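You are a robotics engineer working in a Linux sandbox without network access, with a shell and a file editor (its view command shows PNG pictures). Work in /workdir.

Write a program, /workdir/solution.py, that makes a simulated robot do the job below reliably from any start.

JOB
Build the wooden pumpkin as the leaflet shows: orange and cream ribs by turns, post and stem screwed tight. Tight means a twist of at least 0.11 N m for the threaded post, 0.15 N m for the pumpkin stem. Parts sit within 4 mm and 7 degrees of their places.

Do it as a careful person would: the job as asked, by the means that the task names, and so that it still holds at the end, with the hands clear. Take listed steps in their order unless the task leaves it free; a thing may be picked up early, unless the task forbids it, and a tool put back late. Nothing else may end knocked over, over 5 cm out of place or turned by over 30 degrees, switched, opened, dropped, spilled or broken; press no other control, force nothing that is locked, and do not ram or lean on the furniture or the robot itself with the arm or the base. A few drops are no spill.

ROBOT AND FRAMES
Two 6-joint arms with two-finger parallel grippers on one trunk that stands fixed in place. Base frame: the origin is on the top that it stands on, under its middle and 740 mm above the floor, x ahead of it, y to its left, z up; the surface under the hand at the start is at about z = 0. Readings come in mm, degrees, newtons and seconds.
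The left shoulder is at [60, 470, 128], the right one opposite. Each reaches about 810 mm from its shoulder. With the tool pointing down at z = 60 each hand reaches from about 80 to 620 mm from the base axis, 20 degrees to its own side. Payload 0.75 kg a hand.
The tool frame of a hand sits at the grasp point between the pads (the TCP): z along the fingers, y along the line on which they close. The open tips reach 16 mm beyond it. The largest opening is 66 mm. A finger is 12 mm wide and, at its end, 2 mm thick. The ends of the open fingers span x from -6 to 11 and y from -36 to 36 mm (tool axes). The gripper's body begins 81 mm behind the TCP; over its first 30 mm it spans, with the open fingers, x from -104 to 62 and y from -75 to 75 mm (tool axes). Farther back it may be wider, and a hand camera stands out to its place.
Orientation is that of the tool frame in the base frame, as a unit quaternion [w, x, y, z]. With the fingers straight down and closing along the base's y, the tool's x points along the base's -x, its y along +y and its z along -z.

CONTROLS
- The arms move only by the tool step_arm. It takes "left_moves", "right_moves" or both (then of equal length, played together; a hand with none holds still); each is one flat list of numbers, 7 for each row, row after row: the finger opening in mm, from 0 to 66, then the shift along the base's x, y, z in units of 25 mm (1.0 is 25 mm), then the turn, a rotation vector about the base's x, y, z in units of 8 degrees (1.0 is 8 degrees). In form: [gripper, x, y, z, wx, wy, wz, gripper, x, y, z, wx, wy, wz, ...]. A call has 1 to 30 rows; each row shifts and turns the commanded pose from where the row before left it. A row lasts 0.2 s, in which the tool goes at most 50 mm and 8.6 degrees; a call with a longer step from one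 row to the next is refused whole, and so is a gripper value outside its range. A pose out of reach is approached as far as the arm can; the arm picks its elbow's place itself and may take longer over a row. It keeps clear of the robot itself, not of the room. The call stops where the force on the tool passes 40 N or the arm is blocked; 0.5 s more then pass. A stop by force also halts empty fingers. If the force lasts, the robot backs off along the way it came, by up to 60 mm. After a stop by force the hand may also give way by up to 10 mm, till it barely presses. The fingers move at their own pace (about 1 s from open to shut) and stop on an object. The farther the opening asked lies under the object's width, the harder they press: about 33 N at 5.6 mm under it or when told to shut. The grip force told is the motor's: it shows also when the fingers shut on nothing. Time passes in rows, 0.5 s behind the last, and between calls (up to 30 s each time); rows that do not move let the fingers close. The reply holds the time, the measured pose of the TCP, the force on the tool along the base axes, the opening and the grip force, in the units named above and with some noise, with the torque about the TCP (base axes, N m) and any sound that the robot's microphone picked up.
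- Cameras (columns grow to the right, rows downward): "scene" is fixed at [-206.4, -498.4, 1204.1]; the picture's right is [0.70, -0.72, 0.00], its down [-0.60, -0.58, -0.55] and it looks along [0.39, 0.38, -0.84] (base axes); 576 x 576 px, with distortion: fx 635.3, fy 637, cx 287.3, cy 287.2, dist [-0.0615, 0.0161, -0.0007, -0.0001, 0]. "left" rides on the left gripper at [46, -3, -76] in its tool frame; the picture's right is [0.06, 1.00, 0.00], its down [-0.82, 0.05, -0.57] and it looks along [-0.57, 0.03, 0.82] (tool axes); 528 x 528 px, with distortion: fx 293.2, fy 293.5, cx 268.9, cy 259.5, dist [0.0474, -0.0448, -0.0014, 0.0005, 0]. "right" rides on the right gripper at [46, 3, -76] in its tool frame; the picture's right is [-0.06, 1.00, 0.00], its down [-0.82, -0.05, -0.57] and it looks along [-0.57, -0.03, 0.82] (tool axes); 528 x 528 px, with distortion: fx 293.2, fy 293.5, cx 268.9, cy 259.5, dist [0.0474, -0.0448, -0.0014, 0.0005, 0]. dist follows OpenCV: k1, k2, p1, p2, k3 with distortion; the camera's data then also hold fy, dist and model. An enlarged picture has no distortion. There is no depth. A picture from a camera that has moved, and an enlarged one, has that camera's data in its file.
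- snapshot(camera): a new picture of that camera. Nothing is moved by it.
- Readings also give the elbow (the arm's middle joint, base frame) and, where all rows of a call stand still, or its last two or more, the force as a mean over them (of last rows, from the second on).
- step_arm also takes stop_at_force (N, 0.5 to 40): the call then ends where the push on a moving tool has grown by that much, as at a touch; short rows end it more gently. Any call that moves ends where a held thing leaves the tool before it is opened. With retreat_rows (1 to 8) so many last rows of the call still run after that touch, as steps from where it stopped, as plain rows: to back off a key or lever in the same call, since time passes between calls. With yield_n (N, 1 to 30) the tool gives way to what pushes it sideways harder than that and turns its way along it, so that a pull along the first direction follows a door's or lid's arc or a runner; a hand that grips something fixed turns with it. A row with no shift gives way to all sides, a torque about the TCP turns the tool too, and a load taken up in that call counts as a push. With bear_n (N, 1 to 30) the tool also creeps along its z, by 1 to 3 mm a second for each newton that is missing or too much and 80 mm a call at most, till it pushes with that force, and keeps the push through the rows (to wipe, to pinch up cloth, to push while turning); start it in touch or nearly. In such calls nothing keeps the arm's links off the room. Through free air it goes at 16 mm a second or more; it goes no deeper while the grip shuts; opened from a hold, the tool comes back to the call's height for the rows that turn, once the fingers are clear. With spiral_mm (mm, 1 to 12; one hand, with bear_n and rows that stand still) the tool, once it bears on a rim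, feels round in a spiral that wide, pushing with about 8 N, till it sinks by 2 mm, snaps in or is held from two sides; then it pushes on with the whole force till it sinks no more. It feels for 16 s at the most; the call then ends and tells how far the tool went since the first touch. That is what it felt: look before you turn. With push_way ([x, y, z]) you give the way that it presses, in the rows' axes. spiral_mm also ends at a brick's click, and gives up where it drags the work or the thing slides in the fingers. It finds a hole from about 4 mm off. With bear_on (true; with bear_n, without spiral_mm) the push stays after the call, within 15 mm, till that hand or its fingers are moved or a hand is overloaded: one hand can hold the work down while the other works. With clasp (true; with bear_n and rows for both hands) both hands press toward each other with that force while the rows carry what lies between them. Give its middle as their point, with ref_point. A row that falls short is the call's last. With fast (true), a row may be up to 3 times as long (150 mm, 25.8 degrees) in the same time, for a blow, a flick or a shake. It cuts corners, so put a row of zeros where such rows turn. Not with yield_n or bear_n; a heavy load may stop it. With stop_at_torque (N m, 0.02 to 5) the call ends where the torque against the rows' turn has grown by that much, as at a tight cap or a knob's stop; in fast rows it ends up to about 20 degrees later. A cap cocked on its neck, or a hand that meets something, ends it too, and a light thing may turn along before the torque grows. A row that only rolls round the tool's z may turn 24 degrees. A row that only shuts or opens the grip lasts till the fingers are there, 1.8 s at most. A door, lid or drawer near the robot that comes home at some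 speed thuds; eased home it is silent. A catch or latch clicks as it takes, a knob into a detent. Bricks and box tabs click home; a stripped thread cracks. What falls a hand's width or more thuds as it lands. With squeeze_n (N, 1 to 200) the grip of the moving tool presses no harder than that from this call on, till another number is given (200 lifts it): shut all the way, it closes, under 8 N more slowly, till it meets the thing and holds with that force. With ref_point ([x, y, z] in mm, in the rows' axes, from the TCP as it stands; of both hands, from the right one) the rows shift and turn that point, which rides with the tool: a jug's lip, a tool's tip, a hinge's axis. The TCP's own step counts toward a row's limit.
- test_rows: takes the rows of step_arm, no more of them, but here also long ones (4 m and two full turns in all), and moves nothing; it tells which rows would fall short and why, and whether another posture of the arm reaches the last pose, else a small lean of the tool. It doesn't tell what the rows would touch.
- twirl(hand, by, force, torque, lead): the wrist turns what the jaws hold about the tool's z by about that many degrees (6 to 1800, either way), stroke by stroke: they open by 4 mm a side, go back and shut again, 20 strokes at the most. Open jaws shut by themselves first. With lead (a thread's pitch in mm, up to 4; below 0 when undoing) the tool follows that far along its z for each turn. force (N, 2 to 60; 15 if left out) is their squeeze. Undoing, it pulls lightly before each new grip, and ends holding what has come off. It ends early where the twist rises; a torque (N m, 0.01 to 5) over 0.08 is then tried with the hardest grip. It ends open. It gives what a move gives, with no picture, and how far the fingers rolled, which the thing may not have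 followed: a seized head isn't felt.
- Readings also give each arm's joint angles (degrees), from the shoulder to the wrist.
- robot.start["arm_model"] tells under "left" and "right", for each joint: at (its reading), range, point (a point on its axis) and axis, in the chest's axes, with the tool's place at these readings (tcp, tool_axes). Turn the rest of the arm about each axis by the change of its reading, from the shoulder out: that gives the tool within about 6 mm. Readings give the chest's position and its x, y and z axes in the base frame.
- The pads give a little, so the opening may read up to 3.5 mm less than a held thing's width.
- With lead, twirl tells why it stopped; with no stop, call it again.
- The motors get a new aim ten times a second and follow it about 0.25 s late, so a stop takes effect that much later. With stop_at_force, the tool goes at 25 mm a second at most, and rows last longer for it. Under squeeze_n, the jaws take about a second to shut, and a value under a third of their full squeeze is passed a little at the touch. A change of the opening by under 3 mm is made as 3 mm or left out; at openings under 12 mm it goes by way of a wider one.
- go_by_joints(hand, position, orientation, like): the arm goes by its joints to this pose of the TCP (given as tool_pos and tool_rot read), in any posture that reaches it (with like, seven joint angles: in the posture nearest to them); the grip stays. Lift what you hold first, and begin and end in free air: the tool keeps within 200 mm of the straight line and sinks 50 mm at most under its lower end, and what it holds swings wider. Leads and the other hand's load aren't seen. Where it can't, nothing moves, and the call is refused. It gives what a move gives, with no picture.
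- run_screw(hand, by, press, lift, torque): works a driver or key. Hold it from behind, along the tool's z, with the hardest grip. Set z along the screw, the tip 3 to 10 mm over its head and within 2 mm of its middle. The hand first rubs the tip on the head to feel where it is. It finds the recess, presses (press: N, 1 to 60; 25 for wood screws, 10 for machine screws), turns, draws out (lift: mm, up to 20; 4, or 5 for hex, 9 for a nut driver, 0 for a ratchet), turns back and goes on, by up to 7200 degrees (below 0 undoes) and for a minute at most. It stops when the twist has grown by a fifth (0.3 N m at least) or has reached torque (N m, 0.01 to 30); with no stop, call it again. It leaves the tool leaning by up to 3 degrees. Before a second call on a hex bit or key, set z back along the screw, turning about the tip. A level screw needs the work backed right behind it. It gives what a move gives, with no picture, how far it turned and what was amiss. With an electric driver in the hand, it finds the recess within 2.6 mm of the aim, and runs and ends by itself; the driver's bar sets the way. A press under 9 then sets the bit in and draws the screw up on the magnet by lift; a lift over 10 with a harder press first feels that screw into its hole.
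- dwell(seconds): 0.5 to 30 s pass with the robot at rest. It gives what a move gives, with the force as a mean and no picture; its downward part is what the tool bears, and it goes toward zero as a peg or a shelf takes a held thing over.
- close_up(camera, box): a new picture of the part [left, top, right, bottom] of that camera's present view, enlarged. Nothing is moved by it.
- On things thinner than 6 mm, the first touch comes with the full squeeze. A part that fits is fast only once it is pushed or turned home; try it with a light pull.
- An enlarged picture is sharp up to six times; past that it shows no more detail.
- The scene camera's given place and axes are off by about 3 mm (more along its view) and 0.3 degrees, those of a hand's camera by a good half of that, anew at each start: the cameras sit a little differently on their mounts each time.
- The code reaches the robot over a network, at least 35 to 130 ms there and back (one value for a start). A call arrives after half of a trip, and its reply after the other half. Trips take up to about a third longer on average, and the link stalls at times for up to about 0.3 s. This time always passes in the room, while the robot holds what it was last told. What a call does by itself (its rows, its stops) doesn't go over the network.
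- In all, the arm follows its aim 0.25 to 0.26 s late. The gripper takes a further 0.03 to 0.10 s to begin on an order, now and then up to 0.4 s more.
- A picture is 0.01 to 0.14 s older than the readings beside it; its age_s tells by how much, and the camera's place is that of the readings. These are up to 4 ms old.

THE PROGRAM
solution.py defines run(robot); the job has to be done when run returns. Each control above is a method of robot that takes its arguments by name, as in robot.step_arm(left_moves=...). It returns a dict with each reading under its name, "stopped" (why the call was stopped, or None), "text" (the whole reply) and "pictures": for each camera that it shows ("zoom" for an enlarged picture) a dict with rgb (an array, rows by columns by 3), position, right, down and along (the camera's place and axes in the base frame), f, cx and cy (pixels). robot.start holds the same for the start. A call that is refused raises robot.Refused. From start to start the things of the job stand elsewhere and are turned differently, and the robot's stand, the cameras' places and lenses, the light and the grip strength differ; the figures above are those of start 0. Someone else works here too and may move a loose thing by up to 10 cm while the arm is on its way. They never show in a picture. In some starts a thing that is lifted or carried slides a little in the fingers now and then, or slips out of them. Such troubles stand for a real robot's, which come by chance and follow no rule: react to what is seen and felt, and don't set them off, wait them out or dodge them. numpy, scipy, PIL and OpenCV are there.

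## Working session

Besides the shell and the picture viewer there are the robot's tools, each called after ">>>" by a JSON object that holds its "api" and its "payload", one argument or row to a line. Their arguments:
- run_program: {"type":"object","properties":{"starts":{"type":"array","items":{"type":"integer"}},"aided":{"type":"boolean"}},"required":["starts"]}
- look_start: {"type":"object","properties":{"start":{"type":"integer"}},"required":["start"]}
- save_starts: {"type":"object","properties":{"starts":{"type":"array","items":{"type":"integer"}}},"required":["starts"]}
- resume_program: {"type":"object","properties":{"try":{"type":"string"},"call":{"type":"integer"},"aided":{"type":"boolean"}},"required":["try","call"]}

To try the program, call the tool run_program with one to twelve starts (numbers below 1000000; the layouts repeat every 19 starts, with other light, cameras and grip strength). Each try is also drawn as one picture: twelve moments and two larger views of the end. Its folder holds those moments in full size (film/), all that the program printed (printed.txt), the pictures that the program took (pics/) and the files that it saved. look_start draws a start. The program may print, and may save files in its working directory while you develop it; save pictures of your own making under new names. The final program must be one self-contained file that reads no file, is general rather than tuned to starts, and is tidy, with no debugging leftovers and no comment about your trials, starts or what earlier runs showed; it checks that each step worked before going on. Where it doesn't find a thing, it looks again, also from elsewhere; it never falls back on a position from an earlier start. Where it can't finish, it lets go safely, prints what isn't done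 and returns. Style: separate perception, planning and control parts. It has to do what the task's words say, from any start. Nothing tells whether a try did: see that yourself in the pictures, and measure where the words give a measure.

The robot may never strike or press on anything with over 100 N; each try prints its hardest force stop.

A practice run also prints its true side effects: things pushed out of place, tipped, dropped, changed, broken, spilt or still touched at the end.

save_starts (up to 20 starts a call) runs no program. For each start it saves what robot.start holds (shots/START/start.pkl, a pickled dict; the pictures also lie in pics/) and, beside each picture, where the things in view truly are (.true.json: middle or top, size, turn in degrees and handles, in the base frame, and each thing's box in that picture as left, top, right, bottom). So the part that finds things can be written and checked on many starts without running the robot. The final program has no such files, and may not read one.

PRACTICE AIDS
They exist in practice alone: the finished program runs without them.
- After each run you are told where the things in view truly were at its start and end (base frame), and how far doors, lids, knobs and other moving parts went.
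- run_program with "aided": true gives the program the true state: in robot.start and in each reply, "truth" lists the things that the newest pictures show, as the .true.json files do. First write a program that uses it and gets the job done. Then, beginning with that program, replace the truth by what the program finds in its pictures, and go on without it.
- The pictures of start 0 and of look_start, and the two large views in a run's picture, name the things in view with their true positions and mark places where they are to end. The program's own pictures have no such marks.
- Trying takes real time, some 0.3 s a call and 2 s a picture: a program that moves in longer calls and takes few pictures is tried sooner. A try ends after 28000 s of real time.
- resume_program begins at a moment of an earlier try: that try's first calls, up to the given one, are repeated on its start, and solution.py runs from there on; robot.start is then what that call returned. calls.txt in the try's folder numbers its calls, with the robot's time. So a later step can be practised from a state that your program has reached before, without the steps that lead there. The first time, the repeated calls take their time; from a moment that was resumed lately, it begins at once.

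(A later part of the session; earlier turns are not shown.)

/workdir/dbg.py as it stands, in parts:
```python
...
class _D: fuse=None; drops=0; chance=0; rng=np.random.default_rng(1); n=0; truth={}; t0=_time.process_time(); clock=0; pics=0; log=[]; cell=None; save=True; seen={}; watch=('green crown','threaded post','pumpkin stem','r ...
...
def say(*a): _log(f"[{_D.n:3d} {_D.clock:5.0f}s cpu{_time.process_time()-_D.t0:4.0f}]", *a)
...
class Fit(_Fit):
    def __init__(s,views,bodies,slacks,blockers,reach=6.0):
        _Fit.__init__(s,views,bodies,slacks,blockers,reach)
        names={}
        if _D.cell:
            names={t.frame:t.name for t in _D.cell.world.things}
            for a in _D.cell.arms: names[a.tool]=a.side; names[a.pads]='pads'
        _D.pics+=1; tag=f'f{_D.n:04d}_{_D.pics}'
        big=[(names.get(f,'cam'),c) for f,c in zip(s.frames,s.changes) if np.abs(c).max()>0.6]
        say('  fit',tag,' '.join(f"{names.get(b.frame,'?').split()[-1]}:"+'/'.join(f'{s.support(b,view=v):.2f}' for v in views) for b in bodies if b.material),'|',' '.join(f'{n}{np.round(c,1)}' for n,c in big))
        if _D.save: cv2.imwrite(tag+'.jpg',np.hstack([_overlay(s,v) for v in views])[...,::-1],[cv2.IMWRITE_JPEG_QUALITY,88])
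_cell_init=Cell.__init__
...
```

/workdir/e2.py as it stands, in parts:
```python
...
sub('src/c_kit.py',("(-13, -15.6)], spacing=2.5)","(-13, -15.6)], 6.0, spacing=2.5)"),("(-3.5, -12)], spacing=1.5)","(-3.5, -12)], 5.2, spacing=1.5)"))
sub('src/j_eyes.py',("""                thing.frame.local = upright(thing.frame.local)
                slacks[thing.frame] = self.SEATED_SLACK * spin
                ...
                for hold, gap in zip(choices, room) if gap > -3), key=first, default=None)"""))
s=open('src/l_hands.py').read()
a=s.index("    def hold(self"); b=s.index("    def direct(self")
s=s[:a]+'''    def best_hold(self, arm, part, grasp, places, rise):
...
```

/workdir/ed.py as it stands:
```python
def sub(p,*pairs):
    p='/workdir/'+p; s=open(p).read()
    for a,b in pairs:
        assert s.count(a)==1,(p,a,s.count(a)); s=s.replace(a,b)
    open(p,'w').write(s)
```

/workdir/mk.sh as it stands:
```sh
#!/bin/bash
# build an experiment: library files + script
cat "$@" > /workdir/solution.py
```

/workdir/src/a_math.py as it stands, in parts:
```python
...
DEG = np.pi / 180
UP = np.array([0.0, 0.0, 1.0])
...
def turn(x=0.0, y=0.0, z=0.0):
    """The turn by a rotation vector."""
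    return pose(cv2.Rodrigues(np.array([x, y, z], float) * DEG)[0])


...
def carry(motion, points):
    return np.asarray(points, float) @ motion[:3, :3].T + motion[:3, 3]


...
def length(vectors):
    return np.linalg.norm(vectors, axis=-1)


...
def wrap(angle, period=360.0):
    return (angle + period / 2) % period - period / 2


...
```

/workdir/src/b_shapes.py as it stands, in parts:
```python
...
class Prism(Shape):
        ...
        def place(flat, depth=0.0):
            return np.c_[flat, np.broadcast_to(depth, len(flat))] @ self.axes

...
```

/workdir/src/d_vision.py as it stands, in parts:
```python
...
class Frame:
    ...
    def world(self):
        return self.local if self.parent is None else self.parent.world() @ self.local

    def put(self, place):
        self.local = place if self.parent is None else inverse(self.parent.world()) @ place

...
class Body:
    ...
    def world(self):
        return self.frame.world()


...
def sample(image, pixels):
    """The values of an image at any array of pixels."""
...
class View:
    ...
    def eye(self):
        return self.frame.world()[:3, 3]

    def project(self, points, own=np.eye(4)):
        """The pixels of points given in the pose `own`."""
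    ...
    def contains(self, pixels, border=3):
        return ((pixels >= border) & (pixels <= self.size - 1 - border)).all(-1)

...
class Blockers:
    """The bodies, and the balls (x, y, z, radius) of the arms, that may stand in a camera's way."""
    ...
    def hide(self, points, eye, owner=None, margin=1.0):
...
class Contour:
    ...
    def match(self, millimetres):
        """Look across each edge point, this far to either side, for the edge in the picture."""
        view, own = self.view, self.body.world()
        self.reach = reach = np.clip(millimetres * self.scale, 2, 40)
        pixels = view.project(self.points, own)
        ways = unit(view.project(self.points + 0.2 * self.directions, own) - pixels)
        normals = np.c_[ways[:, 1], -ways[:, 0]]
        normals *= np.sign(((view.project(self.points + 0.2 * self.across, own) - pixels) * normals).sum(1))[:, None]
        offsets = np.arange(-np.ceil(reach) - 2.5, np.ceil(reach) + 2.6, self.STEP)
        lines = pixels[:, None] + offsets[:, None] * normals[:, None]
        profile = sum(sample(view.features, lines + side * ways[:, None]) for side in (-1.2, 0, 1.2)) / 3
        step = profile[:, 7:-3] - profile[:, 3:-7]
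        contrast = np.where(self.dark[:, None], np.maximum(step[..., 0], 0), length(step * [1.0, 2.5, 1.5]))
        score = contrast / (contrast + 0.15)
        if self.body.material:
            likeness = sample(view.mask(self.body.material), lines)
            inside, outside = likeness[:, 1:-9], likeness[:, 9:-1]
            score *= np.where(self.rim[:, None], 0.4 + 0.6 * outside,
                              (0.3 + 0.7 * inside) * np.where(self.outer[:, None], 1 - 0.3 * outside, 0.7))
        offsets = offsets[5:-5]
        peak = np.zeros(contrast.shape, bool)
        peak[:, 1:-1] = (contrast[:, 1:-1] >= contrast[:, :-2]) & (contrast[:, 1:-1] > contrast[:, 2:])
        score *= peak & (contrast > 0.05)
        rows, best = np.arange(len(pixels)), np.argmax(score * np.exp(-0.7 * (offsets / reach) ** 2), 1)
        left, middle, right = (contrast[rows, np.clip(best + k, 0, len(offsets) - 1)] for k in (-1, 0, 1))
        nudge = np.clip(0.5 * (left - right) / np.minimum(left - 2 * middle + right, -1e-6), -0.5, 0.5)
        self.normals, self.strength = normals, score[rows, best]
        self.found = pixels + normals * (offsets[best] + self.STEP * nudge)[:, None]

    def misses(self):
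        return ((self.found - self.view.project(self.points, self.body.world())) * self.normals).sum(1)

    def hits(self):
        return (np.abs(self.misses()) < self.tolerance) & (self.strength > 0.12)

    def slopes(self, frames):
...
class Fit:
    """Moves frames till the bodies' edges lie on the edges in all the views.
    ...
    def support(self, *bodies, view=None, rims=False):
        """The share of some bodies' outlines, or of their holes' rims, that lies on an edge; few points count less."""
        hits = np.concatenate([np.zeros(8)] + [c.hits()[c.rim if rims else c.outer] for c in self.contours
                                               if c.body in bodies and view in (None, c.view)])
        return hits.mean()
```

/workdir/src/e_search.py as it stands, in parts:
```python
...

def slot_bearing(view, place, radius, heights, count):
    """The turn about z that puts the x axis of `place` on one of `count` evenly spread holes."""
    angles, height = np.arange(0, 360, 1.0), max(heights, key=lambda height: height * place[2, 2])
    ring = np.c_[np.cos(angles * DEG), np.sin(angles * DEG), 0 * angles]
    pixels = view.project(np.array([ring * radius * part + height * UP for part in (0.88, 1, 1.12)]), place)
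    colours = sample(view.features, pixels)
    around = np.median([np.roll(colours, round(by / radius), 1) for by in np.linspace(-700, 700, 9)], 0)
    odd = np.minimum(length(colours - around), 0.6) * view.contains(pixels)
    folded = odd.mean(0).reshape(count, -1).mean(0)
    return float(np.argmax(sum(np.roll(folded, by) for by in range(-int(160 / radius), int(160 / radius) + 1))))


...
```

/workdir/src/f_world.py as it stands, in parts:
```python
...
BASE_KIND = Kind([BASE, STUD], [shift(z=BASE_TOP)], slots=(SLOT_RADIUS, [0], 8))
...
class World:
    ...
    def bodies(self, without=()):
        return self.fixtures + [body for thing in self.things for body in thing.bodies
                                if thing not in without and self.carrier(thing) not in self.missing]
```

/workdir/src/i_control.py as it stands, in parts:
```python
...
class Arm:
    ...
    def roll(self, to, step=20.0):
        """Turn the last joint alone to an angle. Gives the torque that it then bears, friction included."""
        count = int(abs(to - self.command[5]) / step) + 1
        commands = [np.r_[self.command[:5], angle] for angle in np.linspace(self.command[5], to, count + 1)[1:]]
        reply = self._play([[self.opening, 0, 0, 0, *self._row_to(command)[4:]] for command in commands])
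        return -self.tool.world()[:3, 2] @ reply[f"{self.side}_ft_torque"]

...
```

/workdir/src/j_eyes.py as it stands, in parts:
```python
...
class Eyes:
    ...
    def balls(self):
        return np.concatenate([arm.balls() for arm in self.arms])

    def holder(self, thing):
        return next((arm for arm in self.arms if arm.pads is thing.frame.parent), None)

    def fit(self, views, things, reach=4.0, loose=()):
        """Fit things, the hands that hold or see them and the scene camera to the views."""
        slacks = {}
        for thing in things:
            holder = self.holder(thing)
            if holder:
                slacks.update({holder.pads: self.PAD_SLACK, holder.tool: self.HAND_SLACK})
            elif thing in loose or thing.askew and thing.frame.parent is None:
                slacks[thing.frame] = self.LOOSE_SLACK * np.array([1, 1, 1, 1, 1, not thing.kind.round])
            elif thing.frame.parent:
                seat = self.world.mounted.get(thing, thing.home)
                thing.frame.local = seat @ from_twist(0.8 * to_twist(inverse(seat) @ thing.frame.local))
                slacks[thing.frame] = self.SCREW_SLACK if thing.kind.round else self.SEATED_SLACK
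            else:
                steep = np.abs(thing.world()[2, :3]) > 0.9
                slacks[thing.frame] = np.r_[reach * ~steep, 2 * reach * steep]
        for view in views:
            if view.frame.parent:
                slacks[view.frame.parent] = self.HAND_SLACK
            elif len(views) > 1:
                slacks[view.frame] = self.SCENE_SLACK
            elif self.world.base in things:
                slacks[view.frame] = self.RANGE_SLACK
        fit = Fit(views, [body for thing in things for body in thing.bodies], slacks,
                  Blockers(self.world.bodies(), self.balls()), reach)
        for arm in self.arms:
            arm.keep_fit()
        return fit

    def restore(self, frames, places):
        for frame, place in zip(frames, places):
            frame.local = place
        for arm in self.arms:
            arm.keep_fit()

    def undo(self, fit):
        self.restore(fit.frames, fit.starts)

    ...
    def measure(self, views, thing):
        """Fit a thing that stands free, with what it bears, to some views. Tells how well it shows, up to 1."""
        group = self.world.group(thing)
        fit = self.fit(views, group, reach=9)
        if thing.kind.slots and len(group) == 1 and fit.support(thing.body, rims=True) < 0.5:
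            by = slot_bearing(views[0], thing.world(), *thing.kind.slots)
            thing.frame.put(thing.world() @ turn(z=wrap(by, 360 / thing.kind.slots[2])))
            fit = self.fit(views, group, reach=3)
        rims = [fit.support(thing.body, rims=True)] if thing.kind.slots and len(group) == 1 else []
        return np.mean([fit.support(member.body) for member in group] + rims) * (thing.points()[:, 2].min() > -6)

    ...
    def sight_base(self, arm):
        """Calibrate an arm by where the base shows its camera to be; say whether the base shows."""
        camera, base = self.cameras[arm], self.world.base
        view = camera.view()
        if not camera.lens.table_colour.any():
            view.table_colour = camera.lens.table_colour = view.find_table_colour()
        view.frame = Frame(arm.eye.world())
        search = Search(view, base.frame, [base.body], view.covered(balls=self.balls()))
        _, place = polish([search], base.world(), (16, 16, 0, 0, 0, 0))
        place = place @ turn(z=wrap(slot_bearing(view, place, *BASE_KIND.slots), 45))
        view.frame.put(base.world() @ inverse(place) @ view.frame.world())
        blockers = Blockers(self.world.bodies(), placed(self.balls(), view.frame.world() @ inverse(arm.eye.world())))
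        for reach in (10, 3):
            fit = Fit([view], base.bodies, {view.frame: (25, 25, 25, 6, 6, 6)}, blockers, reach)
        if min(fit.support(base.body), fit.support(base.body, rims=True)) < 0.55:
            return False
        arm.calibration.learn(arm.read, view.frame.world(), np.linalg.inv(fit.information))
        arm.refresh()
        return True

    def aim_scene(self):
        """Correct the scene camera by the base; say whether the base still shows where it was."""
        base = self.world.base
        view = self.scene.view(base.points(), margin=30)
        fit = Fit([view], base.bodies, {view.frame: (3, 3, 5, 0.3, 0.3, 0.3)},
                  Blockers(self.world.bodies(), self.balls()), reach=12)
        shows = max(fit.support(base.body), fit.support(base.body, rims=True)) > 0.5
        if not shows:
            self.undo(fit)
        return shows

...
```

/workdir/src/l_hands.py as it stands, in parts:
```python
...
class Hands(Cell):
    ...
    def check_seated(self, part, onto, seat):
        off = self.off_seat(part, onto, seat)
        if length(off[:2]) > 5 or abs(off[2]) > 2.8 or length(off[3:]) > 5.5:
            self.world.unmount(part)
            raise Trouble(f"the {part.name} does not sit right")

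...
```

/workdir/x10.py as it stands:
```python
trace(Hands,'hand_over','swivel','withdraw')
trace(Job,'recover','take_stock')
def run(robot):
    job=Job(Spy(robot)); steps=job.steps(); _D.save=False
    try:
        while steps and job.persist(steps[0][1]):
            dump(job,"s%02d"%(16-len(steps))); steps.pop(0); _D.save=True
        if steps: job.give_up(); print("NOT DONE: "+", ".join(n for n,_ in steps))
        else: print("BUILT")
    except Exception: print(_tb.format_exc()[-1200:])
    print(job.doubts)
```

```bash
cd /workdir && sed -n '452,620p' runs/042_start16/log.txt | grep -vE "^\[.*fit " | cut -c1-170 | head -110; ls runs/042_start16/f09* runs/042_start16/f11* | head -30
```

```text
[837  1013s cpu  55]    gauge [6.86 1.82 5.74] [ 0.66  1.32 -0.49] sup 0.97 [ 0.48  0.19  0.24  0.6  -0.24  0.03]
[838  1015s cpu  55]       TRUE green crown (276, -58, 191, -115, 0)
[839  1016s cpu  55]       TRUE green crown (277, -56, 194, -115, 0)
[841  1018s cpu  55]       TRUE green crown (277, -57, 192, -115, 1)
[844  1018s cpu  56]    gauge [-1.17  0.65 14.33] [-0.05  0.01 -0.28] sup 0.96 [ 0.47  0.17  0.32  0.62 -0.31 -0.02]
[845  1020s cpu  56]       TRUE green crown (277, -57, 186, -115, 0)
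[847  1022s cpu  56]       TRUE green crown (278, -57, 181, -115, 0)
[848  1022s cpu  56]       TRUE green crown (279, -58, 185, -116, 1)
[849  1024s cpu  56]       TRUE green crown (279, -58, 185, -115, 1)
[850  1024s cpu  56]       TRUE green crown (279, -58, 182, -115, 1)
[851  1026s cpu  56]       TRUE green crown (278, -58, 184, -115, 1)
[854  1026s cpu  57]    gauge [0.19 0.04 6.07] [-0.23 -0.03 -0.5 ] sup 0.97 [ 0.51  0.2   0.36  0.79 -0.46  0.2 ]
[855  1027s cpu  57]       TRUE green crown (278, -58, 181, -115, 1)
[856  1028s cpu  57]       TRUE green crown (278, -58, 179, -115, 0)
[858  1030s cpu  57]       TRUE green crown (278, -58, 175, -115, 0)
[859  1031s cpu  57]       TRUE green crown (278, -58, 171, -115, 0)
[860  1032s cpu  57]       TRUE green crown (278, -58, 168, -115, 0)
[861  1033s cpu  57]       TRUE green crown (278, -58, 164, -115, 0)
[862  1034s cpu  57]       TRUE green crown (277, -58, 160, -115, 0)
[863  1035s cpu  57]       TRUE green crown (277, -58, 157, -115, 0)
[865  1037s cpu  57]       TRUE green crown (277, -58, 153, -115, 0)
[868  1040s cpu  57]    pressed 24.5 calls 14 [  8.5 -11.9   6.9] [0.27 0.67 0.37 0.18 0.05 0.31]
[871  1040s cpu  57]    gauge [ -0.72  -0.49 -24.05] [-0.54 -0.39  0.4 ] sup 0.92 [ 0.48  0.16  0.25  0.49 -0.07 -0.3 ]
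[871  1040s cpu  57] release left
[877  1044s cpu  58]    gauge [ -1.02   0.13 -24.18] [0.26 0.2  2.34] sup 0.92
[877  1044s cpu  58]    OFFSEAT crown [-1.05 -0.1  -0.18  0.26  0.2   2.34]
[877  1044s cpu  58] CHECKPOINT s10 call 877
[877  1044s cpu  58]    ROUTE stem [('right', 0.9, [0.0, 0.0, 25.0], 10)]
[877  1044s cpu  58] pick stem
[888  1063s cpu  59]       TRUE pumpkin stem (278, -226, 22, 115, 0)
[888  1063s cpu  59]    took 22.6 23.5
[889  1064s cpu  59]       TRUE pumpkin stem (277, -226, 25, 116, 1)
[890  1065s cpu  59]       TRUE pumpkin stem (278, -226, 29, 116, 1)
[891  1066s cpu  59]       TRUE pumpkin stem (277, -226, 31, 116, 1)
[892  1067s cpu  59]       TRUE pumpkin stem (277, -227, 35, 116, 1)
[893  1068s cpu  59]       TRUE pumpkin stem (277, -226, 37, 116, 1)
[894  1069s cpu  59]       TRUE pumpkin stem (277, -226, 49, 116, 1)
[894  1069s cpu  59] hover right post
[896  1081s cpu  59]       TRUE pumpkin stem (281, -56, 211, 169, 1)
[900  1086s cpu  60]    gauge [ 2.64  1.59 14.25] [-0.07 -0.86 -0.01] sup 0.90 [ 0.48 -0.03 -1.43  0.31 -0.44 -0.11]
[901  1088s cpu  60]       TRUE pumpkin stem (278, -58, 212, 169, 0)
[905  1089s cpu  60]    gauge [-0.79 -0.41 15.69] [-0.92 -0.59 -0.06] sup 0.88 [ 0.53  0.   -1.52  0.33 -0.55 -0.3 ]
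[906  1091s cpu  60]       TRUE pumpkin stem (278, -56, 208, 169, 0)
[907  1092s cpu  60]       TRUE pumpkin stem (278, -57, 199, 169, 0)
[908  1093s cpu  60]       TRUE pumpkin stem (278, -57, 203, 169, 0)
[910  1095s cpu  60]       TRUE pumpkin stem (279, -57, 201, 169, 0)
[913  1095s cpu  61]    gauge [ 0.15 -0.03  4.62] [-1.01 -0.66 -0.09] sup 0.83 [ 0.5  -0.   -1.39  0.47 -0.66 -0.4 ]
[914  1096s cpu  61]       TRUE pumpkin stem (278, -58, 198, 169, 0)
[916  1098s cpu  61]       TRUE pumpkin stem (279, -56, 200, 169, 0)
[917  1099s cpu  61]       TRUE pumpkin stem (279, -57, 198, 169, 0)
[919  1101s cpu  61]       TRUE pumpkin stem (278, -57, 195, 169, 0)
[920  1102s cpu  61]       TRUE pumpkin stem (279, -57, 192, 169, 0)
[923  1105s cpu  61]    pressed 6.4 calls 10 [ 5.8 11.1  8.3] [0.28 0.57 0.49 0.05 0.17 0.33]
[926  1105s cpu  61]    gauge [-0.18 -0.24 -6.04] [-0.88 -0.55 -0.36] sup 0.87 [ 0.27  0.05 -1.27  0.91 -0.32 -0.26]
[926  1105s cpu  61] release right
[932  1110s cpu  62]    gauge [  0.28  -0.13 -11.53] [-0.13  0.32  0.  ] sup 0.88
[932  1110s cpu  62]    OFFSEAT stem [ 0.28 -0.12 -0.53 -0.13  0.32  0.  ]
[937  1116s cpu  63]    gauge [ -0.75   0.62 -23.88] [-0.54  0.37  1.89] sup 0.95
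[937  1116s cpu  63]    CROWN 4.9 true -7.0
[937  1116s cpu  63] screw_down stem post
[962  1144s cpu  64]    gauge [ 0.6  0.2 -5.1] [-0.59  0.2  -0.  ] sup 0.80
[967  1150s cpu  64]       TRUE pumpkin stem (278, -58, 191, 165, 0)
[968  1150s cpu  64]       TRUE pumpkin stem (278, -58, 191, 161, 0)
[969  1151s cpu  64]       TRUE pumpkin stem (278, -58, 191, 157, 0)
[970  1152s cpu  64]       TRUE pumpkin stem (278, -58, 190, 137, 0)
[971  1154s cpu  64]       TRUE pumpkin stem (278, -58, 190, 117, 0)
[972  1155s cpu  64]       TRUE pumpkin stem (278, -58, 190, 98, 0)
[973  1156s cpu  64]       TRUE pumpkin stem (278, -58, 190, 78, 0)
[974  1157s cpu  64]       TRUE pumpkin stem (278, -58, 190, 58, 0)
[975  1158s cpu  64]       TRUE pumpkin stem (278, -57, 190, 38, 0)
[976  1160s cpu  64]       TRUE pumpkin stem (278, -57, 190, 18, 0)
[977  1161s cpu  64]       TRUE pumpkin stem (278, -58, 190, -2, 0)
[978  1162s cpu  64]       TRUE pumpkin stem (278, -58, 190, -21, 0)
[979  1163s cpu  64]       TRUE pumpkin stem (278, -58, 190, -41, 0)
[980  1164s cpu  64]       TRUE pumpkin stem (278, -58, 190, -61, 0)
[981  1165s cpu  64]       TRUE pumpkin stem (278, -58, 190, -81, 0)
[982  1166s cpu  64]       TRUE pumpkin stem (278, -58, 190, -100, 0)
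[983  1168s cpu  64]       TRUE pumpkin stem (278, -58, 190, -120, 0)
[984  1169s cpu  64]       TRUE pumpkin stem (278, -58, 190, -140, 0)
[985  1170s cpu  64]       TRUE pumpkin stem (278, -58, 189, -147, 0)
[985  1170s cpu  64]    stroke 0.044 False friction 0.116 calls 19 gap 23.4
[989  1174s cpu  64]    gauge [ 0.47  0.33 -6.25] [-0.36  0.7  -0.  ] sup 0.87
[997  1182s cpu  64]       TRUE pumpkin stem (278, -58, 189, -150, 0)
[998  1183s cpu  64]       TRUE pumpkin stem (278, -58, 189, -154, 0)
[999  1184s cpu  64]       TRUE pumpkin stem (278, -58, 189, -158, 0)
[1000  1185s cpu  64]       TRUE pumpkin stem (278, -58, 189, -178, 0)
[1001  1187s cpu  64]       TRUE pumpkin stem (278, -58, 189, 163, 0)
[1002  1188s cpu  64]       TRUE pumpkin stem (278, -57, 189, 143, 0)
[1003  1189s cpu  64]       TRUE pumpkin stem (278, -57, 189, 123, 0)
[1004  1190s cpu  64]       TRUE pumpkin stem (278, -57, 189, 103, 0)
[1005  1191s cpu  64]       TRUE pumpkin stem (278, -57, 189, 83, 0)
[1006  1192s cpu  64]       TRUE pumpkin stem (278, -57, 189, 64, 0)
[1007  1194s cpu  64]       TRUE pumpkin stem (278, -57, 189, 44, 0)
[1008  1195s cpu  64]       TRUE pumpkin stem (278, -57, 189, 24, 0)
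[1009  1196s cpu  64]       TRUE pumpkin stem (278, -58, 189, 4, 0)
[1010  1197s cpu  64]       TRUE pumpkin stem (278, -58, 189, -15, 0)
[1011  1198s cpu  64]       TRUE pumpkin stem (278, -58, 189, -35, 0)
[1012  1199s cpu  64]       TRUE pumpkin stem (278, -58, 189, -55, 0)
[1013  1200s cpu  64]       TRUE pumpkin stem (278, -58, 188, -75, 0)
[1014  1202s cpu  64]       TRUE pumpkin stem (278, -58, 188, -94, 0)
[1015  1203s cpu  64]       TRUE pumpkin stem (278, -58, 188, -103, 0)
[1015  1203s cpu  64]    stroke 0.064 False friction 0.116 calls 19 gap 22.4
[1019  1208s cpu  65]    gauge [ 0.28  0.24 -8.8 ] [ 0.15  0.43 -0.  ] sup 0.85
[1025  1214s cpu  65]       TRUE pumpkin stem (278, -57, 188, -107, 0)
[1026  1215s cpu  65]       TRUE pumpkin stem (278, -57, 188, -111, 0)
[1027  1216s cpu  65]       TRUE pumpkin stem (278, -57, 188, -115, 0)
[1028  1217s cpu  65]       TRUE pumpkin stem (278, -57, 188, -134, 0)
[1029  1218s cpu  65]       TRUE pumpkin stem (278, -57, 188, -154, 0)
[1030  1219s cpu  65]       TRUE pumpkin stem (278, -57, 188, -175, 0)
[1031  1221s cpu  65]       TRUE pumpkin stem (278, -57, 188, 165, 0)
runs/042_start16/f0900_150.jpg
runs/042_start16/f0905_151.jpg
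runs/042_start16/f0913_152.jpg
runs/042_start16/f0926_153.jpg
runs/042_start16/f0932_154.jpg
runs/042_start16/f0937_155.jpg
runs/042_start16/f0940_156.jpg
runs/042_start16/f0943_157.jpg
runs/042_start16/f0962_158.jpg
runs/042_start16/f0989_159.jpg
runs/042_start16/f1103_163.jpg
runs/042_start16/f1106_164.jpg
runs/042_start16/f1108_165.jpg
runs/042_start16/f1110_166.jpg
runs/042_start16/f1125_167.jpg
runs/042_start16/f1127_168.jpg
runs/042_start16/f1129_169.jpg
runs/042_start16/f1143_170.jpg
runs/042_start16/f1145_171.jpg
runs/042_start16/f1148_172.jpg
runs/042_start16/f1168_173.jpg
runs/042_start16/f1174_174.jpg
runs/042_start16/f1184_175.jpg
runs/042_start16/f1197_176.jpg
```

```bash
cd /workdir && python3 - <<'E'
import cv2,numpy as np,glob
d='runs/042_start16/'
a=[cv2.imread(glob.glob(d+p+'*')[0]) for p in ('f0816','f0937','f1103')]
w=max(x.shape[1] for x in a)
cv2.imwrite('m.jpg',np.vstack([np.pad(x,((0,0),(0,w-x.shape[1]),(0,0))) for x in a]))
E
grep -E "TRUE (round|green crown)" runs/042_start16/log.txt | grep round | head; grep -E "f0937|f1103|f0871|f0877" runs/042_start16/log.txt | cut -c1-900
```

```text
[  0     0s cpu   0]       TRUE round pumpkin base (278, -58, 19, -108, 0)
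[871  1040s cpu  57]   fit f0871_146 crown:0.79/0.90/0.90 base:0.43/0.38/0.00 rib:0.82/0.76/0.27 rib:0.94/0.74/0.79 rib:0.10/0.74/0.65 rib:0.91/0.76/0.47 rib:0.27/0.20/0.69 rib:0.76/0.78/0.56 rib:0.47/0.74/0.76 rib:0.92/0.67/0.68 post:0.40/0.79/0.58 | left[-0.8  0.2  0.   0.  -0.2  0. ] cam[ 0.   0.   1.2  0.  -0.   0. ] right[ 0.1 -0.   1.  -0.2 -0.   0.2]
[877  1044s cpu  58]   fit f0877_147 crown:0.83/0.93/0.88 base:0.47/0.43/0.00 rib:0.81/0.71/0.74 rib:0.94/0.64/0.77 rib:0.00/0.79/0.62 rib:0.92/0.72/0.72 rib:0.14/0.75/0.72 rib:0.84/0.73/0.67 rib:0.53/0.75/0.76 rib:0.92/0.83/0.68 post:0.42/0.62/0.58 | crown[-1.  -0.1 -0.2  0.3  0.2  2.3]
[937  1116s cpu  63]   fit f0937_155 crown:0.00/0.90/0.92 base:0.20/0.00/0.38 rib:0.00/0.71/0.87 rib:0.77/0.58/0.78 rib:0.83/0.83/0.69 rib:0.81/0.79/0.88 rib:0.00/0.00/0.58 rib:0.84/0.82/0.89 rib:0.91/0.50/0.60 rib:0.00/0.77/0.64 post:0.00/0.56/0.77 stem:0.00/0.86/0.83 | base[-0.1 -0.9  0.   0.   0.   0.1] orange rib[-0.1  0.1  0.7  0.1 -1.2 -0.1] stem[-0.2  0.   1.  -0.4 -0.1  0. ] left[-0.5  0.8  1.2 -0.   0.  -0.2] right[-0.9  0.9  0.8 -0.   0.2 -0. ]
[1103  1301s cpu  66]   fit f1103_163 stem:0.90/0.85 base:0.43/0.00 rib:0.72/0.59 rib:0.94/0.76 rib:0.39/0.00 rib:0.92/0.67 rib:0.74/0.43 rib:0.84/0.53 rib:0.74/0.00 rib:0.89/0.58 post:0.84/0.00 crown:0.92/0.83 | stem[-0.2 -0.7  0.4 -0.  -0.5 -0. ] orange rib[ 0.1  0.2 -0.1 -0.4 -0.1 -0.6] cream rib[-0.1  0.   0.1  0.  -0.7 -0.7] orange rib[-0.1 -0.1  0.5  0.3 -1.1 -0.6] orange rib[-0.   0.1  0.2  0.  -0.2 -0.8] cream rib[-0.1 -0.1  0.1  0.3 -0.7 -0.4] crown[-0.6  0.2  0.1  1.4  0.6 -0. ] right[-0.2 -0.2  0.7 -0.1  0.2 -0. ]
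```

View /workdir/m.jpg

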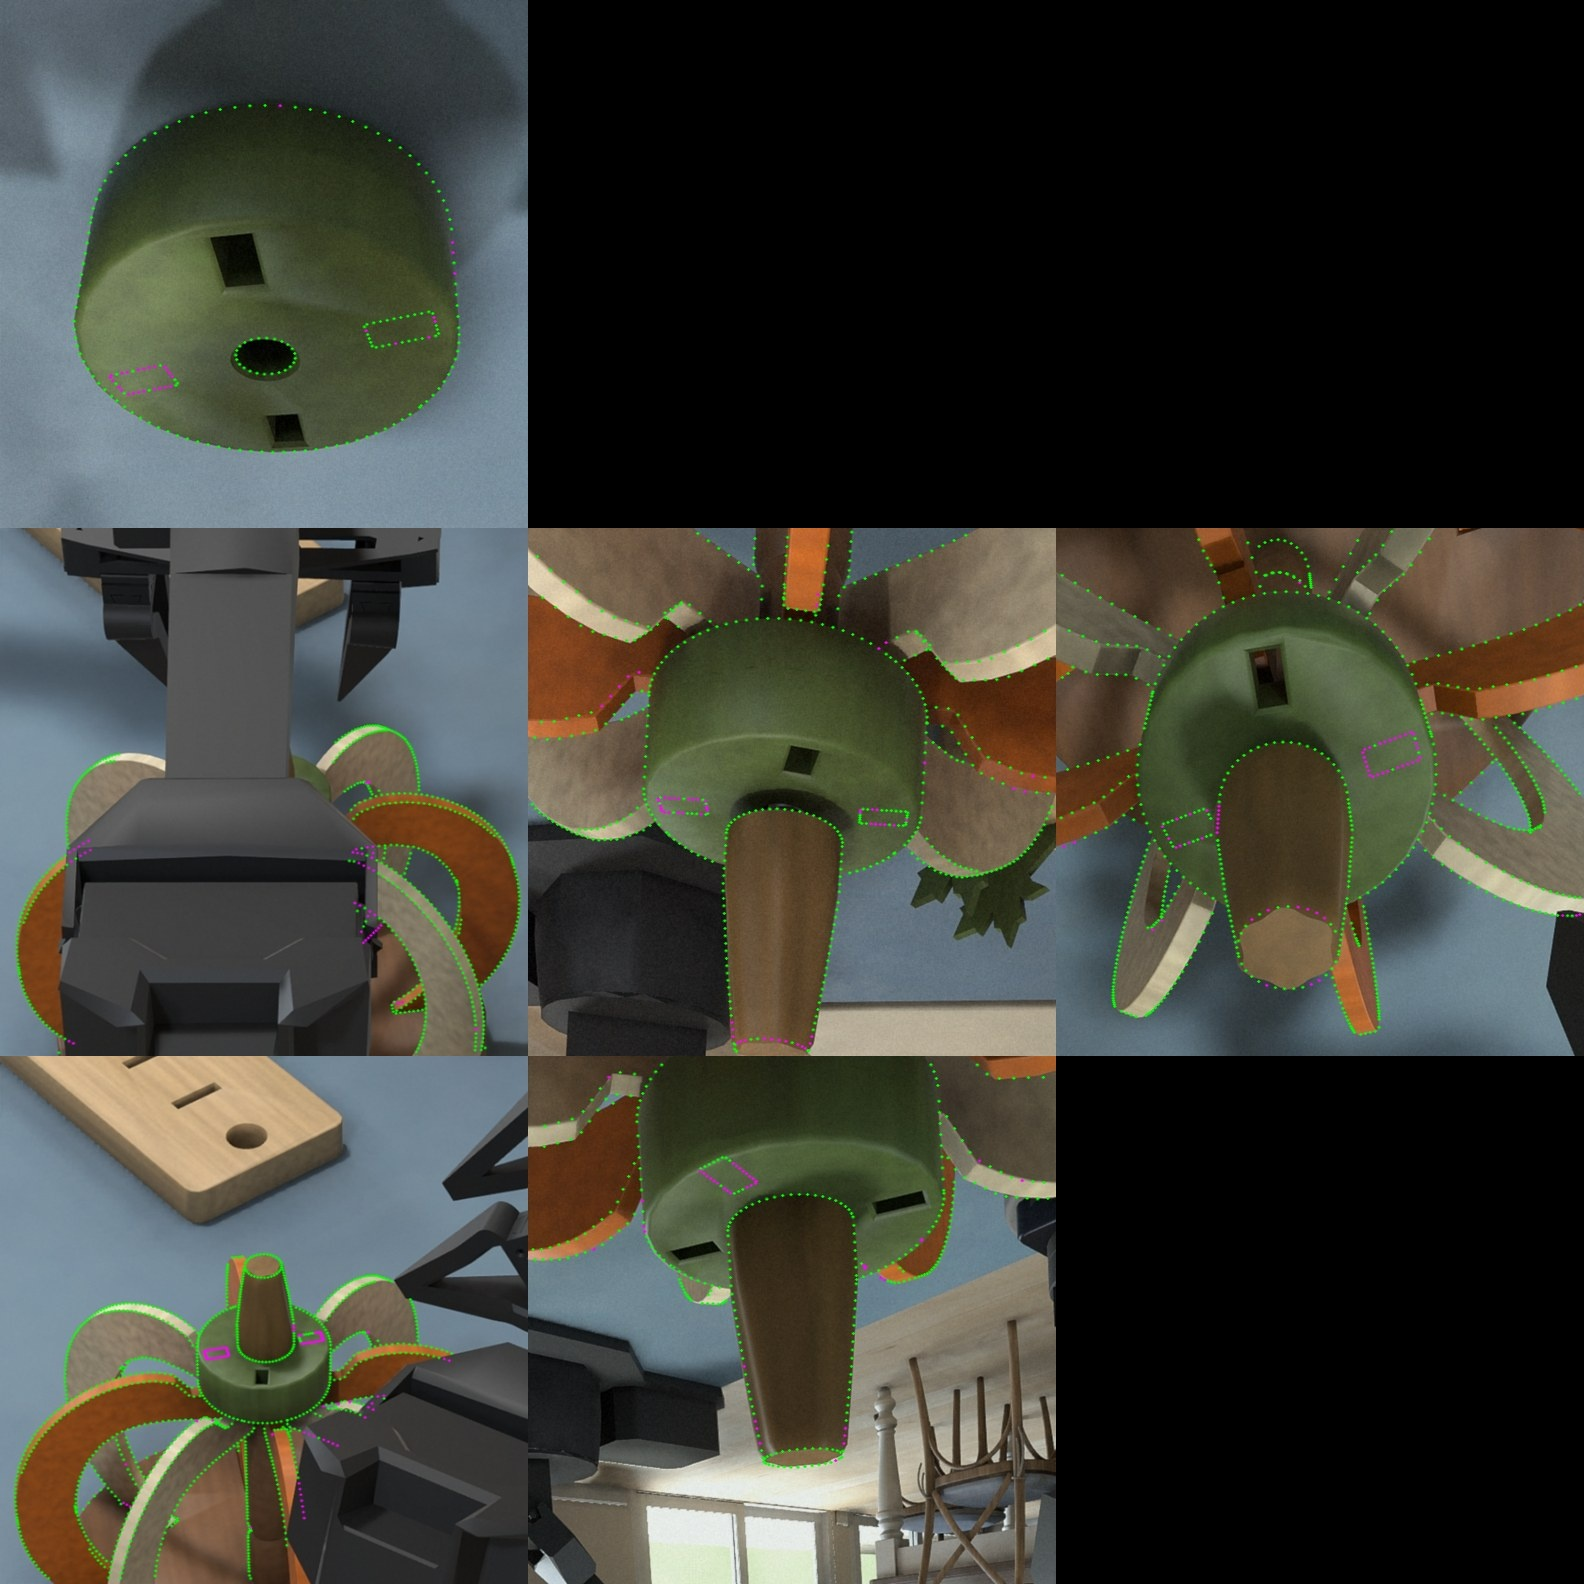

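```bash
cd /workdir && mkdir -p old && cp -r src old/src_ctx9 && python3 - <<'E'
from ed import sub
sub('src/d_vision.py',
("        return (np.abs(self.misses()) < self.tolerance) & (self.strength > 0.12)\n",
 "        return (np.abs(self.misses()) < self.tolerance) & (self.strength > np.where(self.rim, 0.4, 0.12))\n"))
sub('src/e_search.py',
('''def slot_bearing(view, place, radius, heights, count):
    """The turn about z that puts the x axis of `place` on one of `count` evenly spread holes."""
    angles, height = np.arange(0, 360, 1.0), max(heights, key=lambda height: height * place[2, 2])
    ring = np.c_[np.cos(angles * DEG), np.sin(angles * DEG), 0 * angles]
    pixels = view.project(np.array([ring * radius * part + height * UP for part in (0.88, 1, 1.12)]), place)
    colours = sample(view.features, pixels)
    around = np.median([np.roll(colours, round(by / radius), 1) for by in np.linspace(-700, 700, 9)], 0)
    odd = np.minimum(length(colours - around), 0.6) * view.contains(pixels)
    folded = odd.mean(0).reshape(count, -1).mean(0)
    return float(np.argmax(sum(np.roll(folded, by) for by in range(-int(160 / radius), int(160 / radius) + 1))))
''','''def slots_found(views, blockers, place, radius, heights, count):
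    """A pose turned the least way about its z that puts its x axis on one of `count` evenly spread holes."""
    angles, height = np.arange(0, 360, 1.0), max(heights, key=lambda height: height * place[2, 2])
    ring = np.c_[np.cos(angles * DEG), np.sin(angles * DEG), 0 * angles]
    points = carry(place, np.array([ring * radius * part + height * UP for part in (0.88, 1, 1.12)]))
    odd = np.zeros(points.shape[:2])
    for view in views:
        pixels = view.project(points)
        colours = sample(view.features, pixels)
        around = np.median([np.roll(colours, round(by / radius), 1) for by in np.linspace(-700, 700, 9)], 0)
        shown = view.contains(pixels) & ~blockers.hide(points[1] + 2 * UP, view.eye())
        odd += np.minimum(length(colours - around), 0.6) * shown
    folded = odd.mean(0).reshape(count, -1).mean(0)
    best = np.argmax(sum(np.roll(folded, by) for by in range(-int(160 / radius), int(160 / radius) + 1)))
    return place @ turn(z=wrap(best, 360 / count))
'''))
sub('src/j_eyes.py',
('''    def fit(self, views, things, reach=4.0, loose=()):
        """Fit things, the hands that hold or see them and the scene camera to the views."""
''','''    def fit(self, views, things, reach=4.0, loose=()):
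        """Fit things to the views. If the first is free to turn and its slots do not show, search for them."""
        fit, thing = self.fit_edges(views, things, reach, loose), things[0]
        free = thing in loose or len(things) == 1 and not self.holder(thing)
        if free and thing.kind.slots and fit.support(thing.body, rims=True) < 0.6:
            thing.frame.put(slots_found(views, self.blockers(), thing.world(), *thing.kind.slots))
            turned = self.fit_edges(views, things, 3, loose)
            if turned.support(thing.body, rims=True) > fit.support(thing.body, rims=True) + 0.1:
                turned.starts = fit.starts
                return turned
            self.undo(fit)
            fit = self.fit_edges(views, things, reach, loose)
        return fit

    def fit_edges(self, views, things, reach, loose):
        """Fit things, the hands that hold or see them and the scene camera to the views."""
'''),
('''    def holder(self, thing):''','''    def blockers(self):
        return Blockers(self.world.bodies(), self.balls())

    def holder(self, thing):'''),
('''        fit = Fit(views, [body for thing in things for body in thing.bodies], slacks,
                  Blockers(self.world.bodies(), self.balls()), reach)
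''','''        fit = Fit(views, [body for thing in things for body in thing.bodies], slacks, self.blockers(), reach)
'''),
('''        if thing.kind.slots and len(group) == 1 and fit.support(thing.body, rims=True) < 0.5:
            by = slot_bearing(views[0], thing.world(), *thing.kind.slots)
            thing.frame.put(thing.world() @ turn(z=wrap(by, 360 / thing.kind.slots[2])))
            fit = self.fit(views, group, reach=3)
''',''),
('''        place = place @ turn(z=wrap(slot_bearing(view, place, *BASE_KIND.slots), 45))
''','''        place = slots_found([view], Blockers(), place, *BASE_KIND.slots)
'''),
('''        fit = Fit([view], base.bodies, {view.frame: (3, 3, 5, 0.3, 0.3, 0.3)},
                  Blockers(self.world.bodies(), self.balls()), reach=12)
''','''        fit = Fit([view], base.bodies, {view.frame: (3, 3, 5, 0.3, 0.3, 0.3)}, self.blockers(), reach=12)
'''))
sub('src/l_hands.py',("length(off[3:]) > 5.5","length(off[3:5]) > 5.5"))
E
cat src/a_math.py | sed -n 1,90p; grep -n "def carry" -A4 src/a_math.py
```

```text
import copy
import heapq
import itertools
from collections import namedtuple
from functools import partial

import cv2
import numpy as np
from scipy.ndimage import minimum_filter1d
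from scipy.optimize import least_squares, linear_sum_assignment
from scipy.spatial.transform import Rotation

# =====================================================================================
# Rigid motions. A pose is a 4 x 4 matrix; lengths are in mm, angles in degrees.
# =====================================================================================

DEG = np.pi / 180
UP = np.array([0.0, 0.0, 1.0])
TWIST_UNITS = np.array([1, 1, 1, DEG, DEG, DEG])


def pose(rotation=np.eye(3), place=(0, 0, 0)):
    result = np.eye(4)
    result[:3, :3] = rotation
    result[:3, 3] = place
    return result


def shift(x=0.0, y=0.0, z=0.0):
    return pose(place=(x, y, z))


def turn(x=0.0, y=0.0, z=0.0):
    """The turn by a rotation vector."""
    return pose(cv2.Rodrigues(np.array([x, y, z], float) * DEG)[0])


def from_twist(twist):
    return shift(*twist[:3]) @ turn(*twist[3:])


def to_twist(motion):
    return np.r_[motion[:3, 3], Rotation.from_matrix(motion[:3, :3]).as_rotvec() / DEG]


def inverse(motion):
    return pose(motion[:3, :3].T, -motion[:3, :3].T @ motion[:3, 3])


def carry(motion, points):
    return np.asarray(points, float) @ motion[:3, :3].T + motion[:3, 3]


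def unit(vectors):
    vectors = np.asarray(vectors, float)
    return vectors / (np.linalg.norm(vectors, axis=-1, keepdims=True) + 1e-12)


def length(vectors):
    return np.linalg.norm(vectors, axis=-1)


def squared_up(matrix):
    """The rotation nearest to a matrix of rounded axes."""
    u, _, vt = np.linalg.svd(matrix)
    return u @ vt


def bearing(vector):
    return np.arctan2(vector[1], vector[0]) / DEG


def wrap(angle, period=360.0):
    return (angle + period / 2) % period - period / 2


def angle_between(a, b):
    return np.arccos(np.clip(unit(a) @ unit(b), -1, 1)) / DEG


def tilt(motion):
    return angle_between(motion[:3, 2], UP)


def upright(motion, height=None):
    """The same pose stood upright, and at this height if one is given."""
    x, y, z = motion[:3, 3]
    return shift(x, y, z if height is None else height) @ turn(z=bearing(motion[:3, 0]))


50:def carry(motion, points):
51-    return np.asarray(points, float) @ motion[:3, :3].T + motion[:3, 3]
52-
53-
54-def unit(vectors):
```

```bash
cd /workdir && python3 - <<'E'
from ed import sub
sub('src/d_vision.py',
("        return (np.abs(self.misses()) < self.tolerance) & (self.strength > np.where(self.rim, 0.4, 0.12))\n",
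 "        return (np.abs(self.misses()) < self.tolerance) & (self.strength > 0.12) & (self.contrast > 0.12 * self.rim)\n"),
("        self.normals, self.strength = normals, score[rows, best]\n","        self.normals, self.strength, self.contrast = normals, score[rows, best], middle\n"))
sub('src/j_eyes.py',
('''        if free and thing.kind.slots and fit.support(thing.body, rims=True) < 0.6:
            thing.frame.put(slots_found(views, self.blockers(), thing.world(), *thing.kind.slots))
            turned = self.fit_edges(views, things, 3, loose)
            if turned.support(thing.body, rims=True) > fit.support(thing.body, rims=True) + 0.1:
                turned.starts = fit.starts
                return turned
            self.undo(fit)
            fit = self.fit_edges(views, things, reach, loose)
        return fit
''','''        shown, fitted = fit.support(thing.body, rims=True), [frame.local for frame in fit.frames]
        if free and thing.kind.slots and shown < 0.6:
            thing.frame.put(slots_found(views, self.blockers(), thing.world(), *thing.kind.slots))
            turned = self.fit_edges(views, things, 3, loose)
            if turned.support(thing.body, rims=True) > shown + 0.1:
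                turned.starts = fit.starts
                return turned
            self.restore(fit.frames, fitted)
        return fit
'''))
sub('dbg.py',("        if _D.save: cv2.imwrite(tag","""        for b in bodies:
            cs=[c for c in s.contours if c.body is b and c.rim.any()]
            if cs and len(bodies)<3 or cs and b.material=='green' and b.frame in slacks and np.min(slacks[b.frame])>3: say('  rims',tag,names.get(b.frame,'?'),*[f'{c.view.size[0]}:'+np.array2string(np.percentile(c.contrast[c.rim]*(np.abs(c.misses())<c.tolerance)[c.rim],[25,50,75])) for c in cs],round(s.support(b,rims=True),2))
        if _D.save: cv2.imwrite(tag"""))
E
./mk.sh src/[a-y]_*.py dbg.py x10.py
```

```text
(no output)
```

>>> {"api": "run_program", "payload": {
  "starts": [16,2,3],
  "aided": true
}}

```text
start 16: the program ran to its end; ended at 1446 s after 1224 calls; force stops 0; side effects: none; picture: runs/043_start16/film.png
truly, at the start (base frame, mm): round pumpkin base middle [278.0, -58.0, 19.0], turned -108.0 degrees; orange rib middle [389.0, 409.0, 78.0], turned -170.0 degrees; cream rib middle [404.0, 323.0, 78.0], turned -170.0 degrees; orange rib middle [397.0, 366.0, 78.0], turned -170.0 degrees; cream rib middle [477.0, -346.0, 78.0], turned -158.0 degrees; orange rib middle [461.0, -305.0, 78.0], turned -158.0 degrees; cream rib middle [412.0, 280.0, 78.0], turned -170.0 degrees; orange rib middle [493.0, -387.0, 78.0], turned -158.0 degrees; cream rib middle [509.0, -428.0, 78.0], turned -158.0 degrees; green crown middle [234.0, 175.0, 11.0], turned -101.0 degrees; wooden leaf middle [283.0, -324.0, 43.0], turned -158.0 degrees; wooden leaf middle [300.0, -365.0, 43.0], turned -158.0 degrees; threaded post middle [414.0, 235.0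, 81.0], turned 100.0 degrees; pumpkin stem middle [277.0, -226.0, 22.0], turned 116.0 degrees; short rib rack middle [479.0, -369.0, 11.0], turned -68.0 degrees; leaf block middle [313.0, -336.0, 11.0], turned -68.0 degrees
truly, at the end (base frame, mm): round pumpkin base middle [278.0, -58.0, 19.0], turned -108.0 degrees; orange rib middle [298.0, 2.0, 80.0], turned 72.0 degrees; cream rib middle [307.0, -115.0, 80.0], turned -63.0 degrees; orange rib middle [218.0, -39.0, 80.0], turned 162.0 degrees; cream rib middle [333.0, -28.0, 80.0], turned 27.0 degrees; orange rib middle [259.0, -119.0, 80.0], turned -108.0 degrees; cream rib middle [249.0, -2.0, 80.0], turned 116.0 degrees; orange rib middle [338.0, -78.0, 80.0], turned -18.0 degrees; cream rib middle [222.0, -87.0, 80.0], turned -153.0 degrees; green crown middle [277.0, -58.0, 153.0], turned -17.0 degrees; wooden leaf middle [319.0, -72.0, 184.0], turned -17.0 degrees; wooden leaf middle [235.0, -46.0, 184.0], turned 163.0 degrees; threaded post middle [278.0, -58.0, 99.0], turned 58.0 degrees; pumpkin stem middle [278.0, -58.0, 186.0], turned 152.0 degrees; leaf pane middle [280.0, -939.0, 66.0], turned 0.0 degrees; leaf pane middle [280.0, -987.0, 66.0], turned 0.0 degrees
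Trouble: the stem is not where it was.
BUILT
[]

start 2: the program ran to its end; ended at 1390 s after 1187 calls; force stops 0; side effects: none; picture: runs/043_start2/film.png
truly, at the start (base frame, mm): round pumpkin base middle [260.0, -64.0, 19.0], turned -83.0 degrees; orange rib middle [414.0, 403.0, 78.0], turned 149.0 degrees; cream rib middle [368.0, 327.0, 78.0], turned 149.0 degrees; orange rib middle [391.0, 365.0, 78.0], turned 149.0 degrees; cream rib middle [500.0, -279.0, 78.0], turned -143.0 degrees; orange rib middle [474.0, -243.0, 78.0], turned -143.0 degrees; cream rib middle [346.0, 289.0, 78.0], turned 149.0 degrees; orange rib middle [526.0, -314.0, 78.0], turned -143.0 degrees; cream rib middle [553.0, -349.0, 78.0], turned -143.0 degrees; green crown middle [232.0, 92.0, 11.0], turned -92.0 degrees; wooden leaf middle [182.0, -272.0, 43.0], turned -161.0 degrees; wooden leaf middle [197.0, -314.0, 43.0], turned -161.0 degrees; threaded post middle [318.0, 255.0, 81.0], turned 59.0 degrees; pumpkin stem middle [335.0, -230.0, 22.0], turned 70.0 degrees; short rib rack middle [508.0, -300.0, 11.0], turned -53.0 degrees; long rib rack middle [363.0, 330.0, 11.0], turned -121.0 degrees
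truly, at the end (base frame, mm): round pumpkin base middle [259.0, -64.0, 19.0], turned -84.0 degrees; orange rib middle [210.0, -24.0, 80.0], turned 141.0 degrees; cream rib middle [267.0, -127.0, 80.0], turned -83.0 degrees; orange rib middle [299.0, -15.0, 80.0], turned 51.0 degrees; cream rib middle [197.0, -71.0, 80.0], turned -173.0 degrees; orange rib middle [220.0, -114.0, 80.0], turned -128.0 degrees; cream rib middle [252.0, -1.0, 80.0], turned 97.0 degrees; orange rib middle [311.0, -102.0, 80.0], turned -39.0 degrees; cream rib middle [323.0, -57.0, 80.0], turned 6.0 degrees; green crown middle [260.0, -64.0, 153.0], turned -36.0 degrees; wooden leaf middle [295.0, -91.0, 184.0], turned -36.0 degrees; wooden leaf middle [223.0, -39.0, 184.0], turned 144.0 degrees; threaded post middle [259.0, -64.0, 99.0], turned -92.0 degrees; pumpkin stem middle [259.0, -64.0, 186.0], turned 56.0 degrees; leaf block middle [212.0, -287.0, 11.0], turned -69.0 degrees
BUILT
[]

start 3: the program ran to its end; ended at 1490 s after 1329 calls; force stops 0; side effects: none; picture: runs/043_start3/film.png
truly, at the start (base frame, mm): round pumpkin base middle [241.0, -21.0, 19.0], turned -103.0 degrees; orange rib middle [259.0, 379.0, 78.0], turned -144.0 degrees; cream rib middle [311.0, 307.0, 78.0], turned -144.0 degrees; orange rib middle [285.0, 343.0, 78.0], turned -144.0 degrees; cream rib middle [372.0, -285.0, 78.0], turned 173.0 degrees; orange rib middle [378.0, -242.0, 78.0], turned 173.0 degrees; cream rib middle [337.0, 272.0, 78.0], turned -144.0 degrees; orange rib middle [367.0, -329.0, 78.0], turned 173.0 degrees; cream rib middle [361.0, -373.0, 78.0], turned 173.0 degrees; green crown middle [250.0, 140.0, 11.0], turned -90.0 degrees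; wooden leaf middle [192.0, -281.0, 43.0], turned -172.0 degrees; wooden leaf middle [198.0, -324.0, 43.0], turned -172.0 degrees; threaded post middle [357.0, 232.0, 81.0], turned 126.0 degrees; pumpkin stem middle [209.0, -186.0, 22.0], turned 104.0 degrees; short rib rack middle [363.0, -306.0, 11.0], turned -97.0 degrees; long rib rack middle [306.0, 304.0, 11.0], turned -54.0 degrees
truly, at the end (base frame, mm): round pumpkin base middle [241.0, -21.0, 19.0], turned -103.0 degrees; orange rib middle [295.0, 13.0, 80.0], turned 32.0 degrees; cream rib middle [180.0, -7.0, 80.0], turned 168.0 degrees; orange rib middle [207.0, 33.0, 80.0], turned 122.0 degrees; cream rib middle [303.0, -35.0, 80.0], turned -13.0 degrees; orange rib middle [188.0, -55.0, 80.0], turned -148.0 degrees; cream rib middle [255.0, 41.0, 80.0], turned 77.0 degrees; orange rib middle [275.0, -75.0, 80.0], turned -58.0 degrees; cream rib middle [228.0, -83.0, 80.0], turned -103.0 degrees; green crown middle [241.0, -22.0, 153.0], turned -59.0 degrees; wooden leaf middle [264.0, -60.0, 184.0], turned -59.0 degrees; wooden leaf middle [218.0, 16.0, 184.0], turned 122.0 degrees; threaded post middle [241.0, -21.0, 99.0], turned -172.0 degrees; pumpkin stem middle [241.0, -21.0, 186.0], turned 108.0 degrees; leaf block middle [217.0, -300.0, 11.0], turned -82.0 degrees; long rib rack middle [305.0, 304.0, 11.0], turned -54.0 degrees
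BUILT
[]
```

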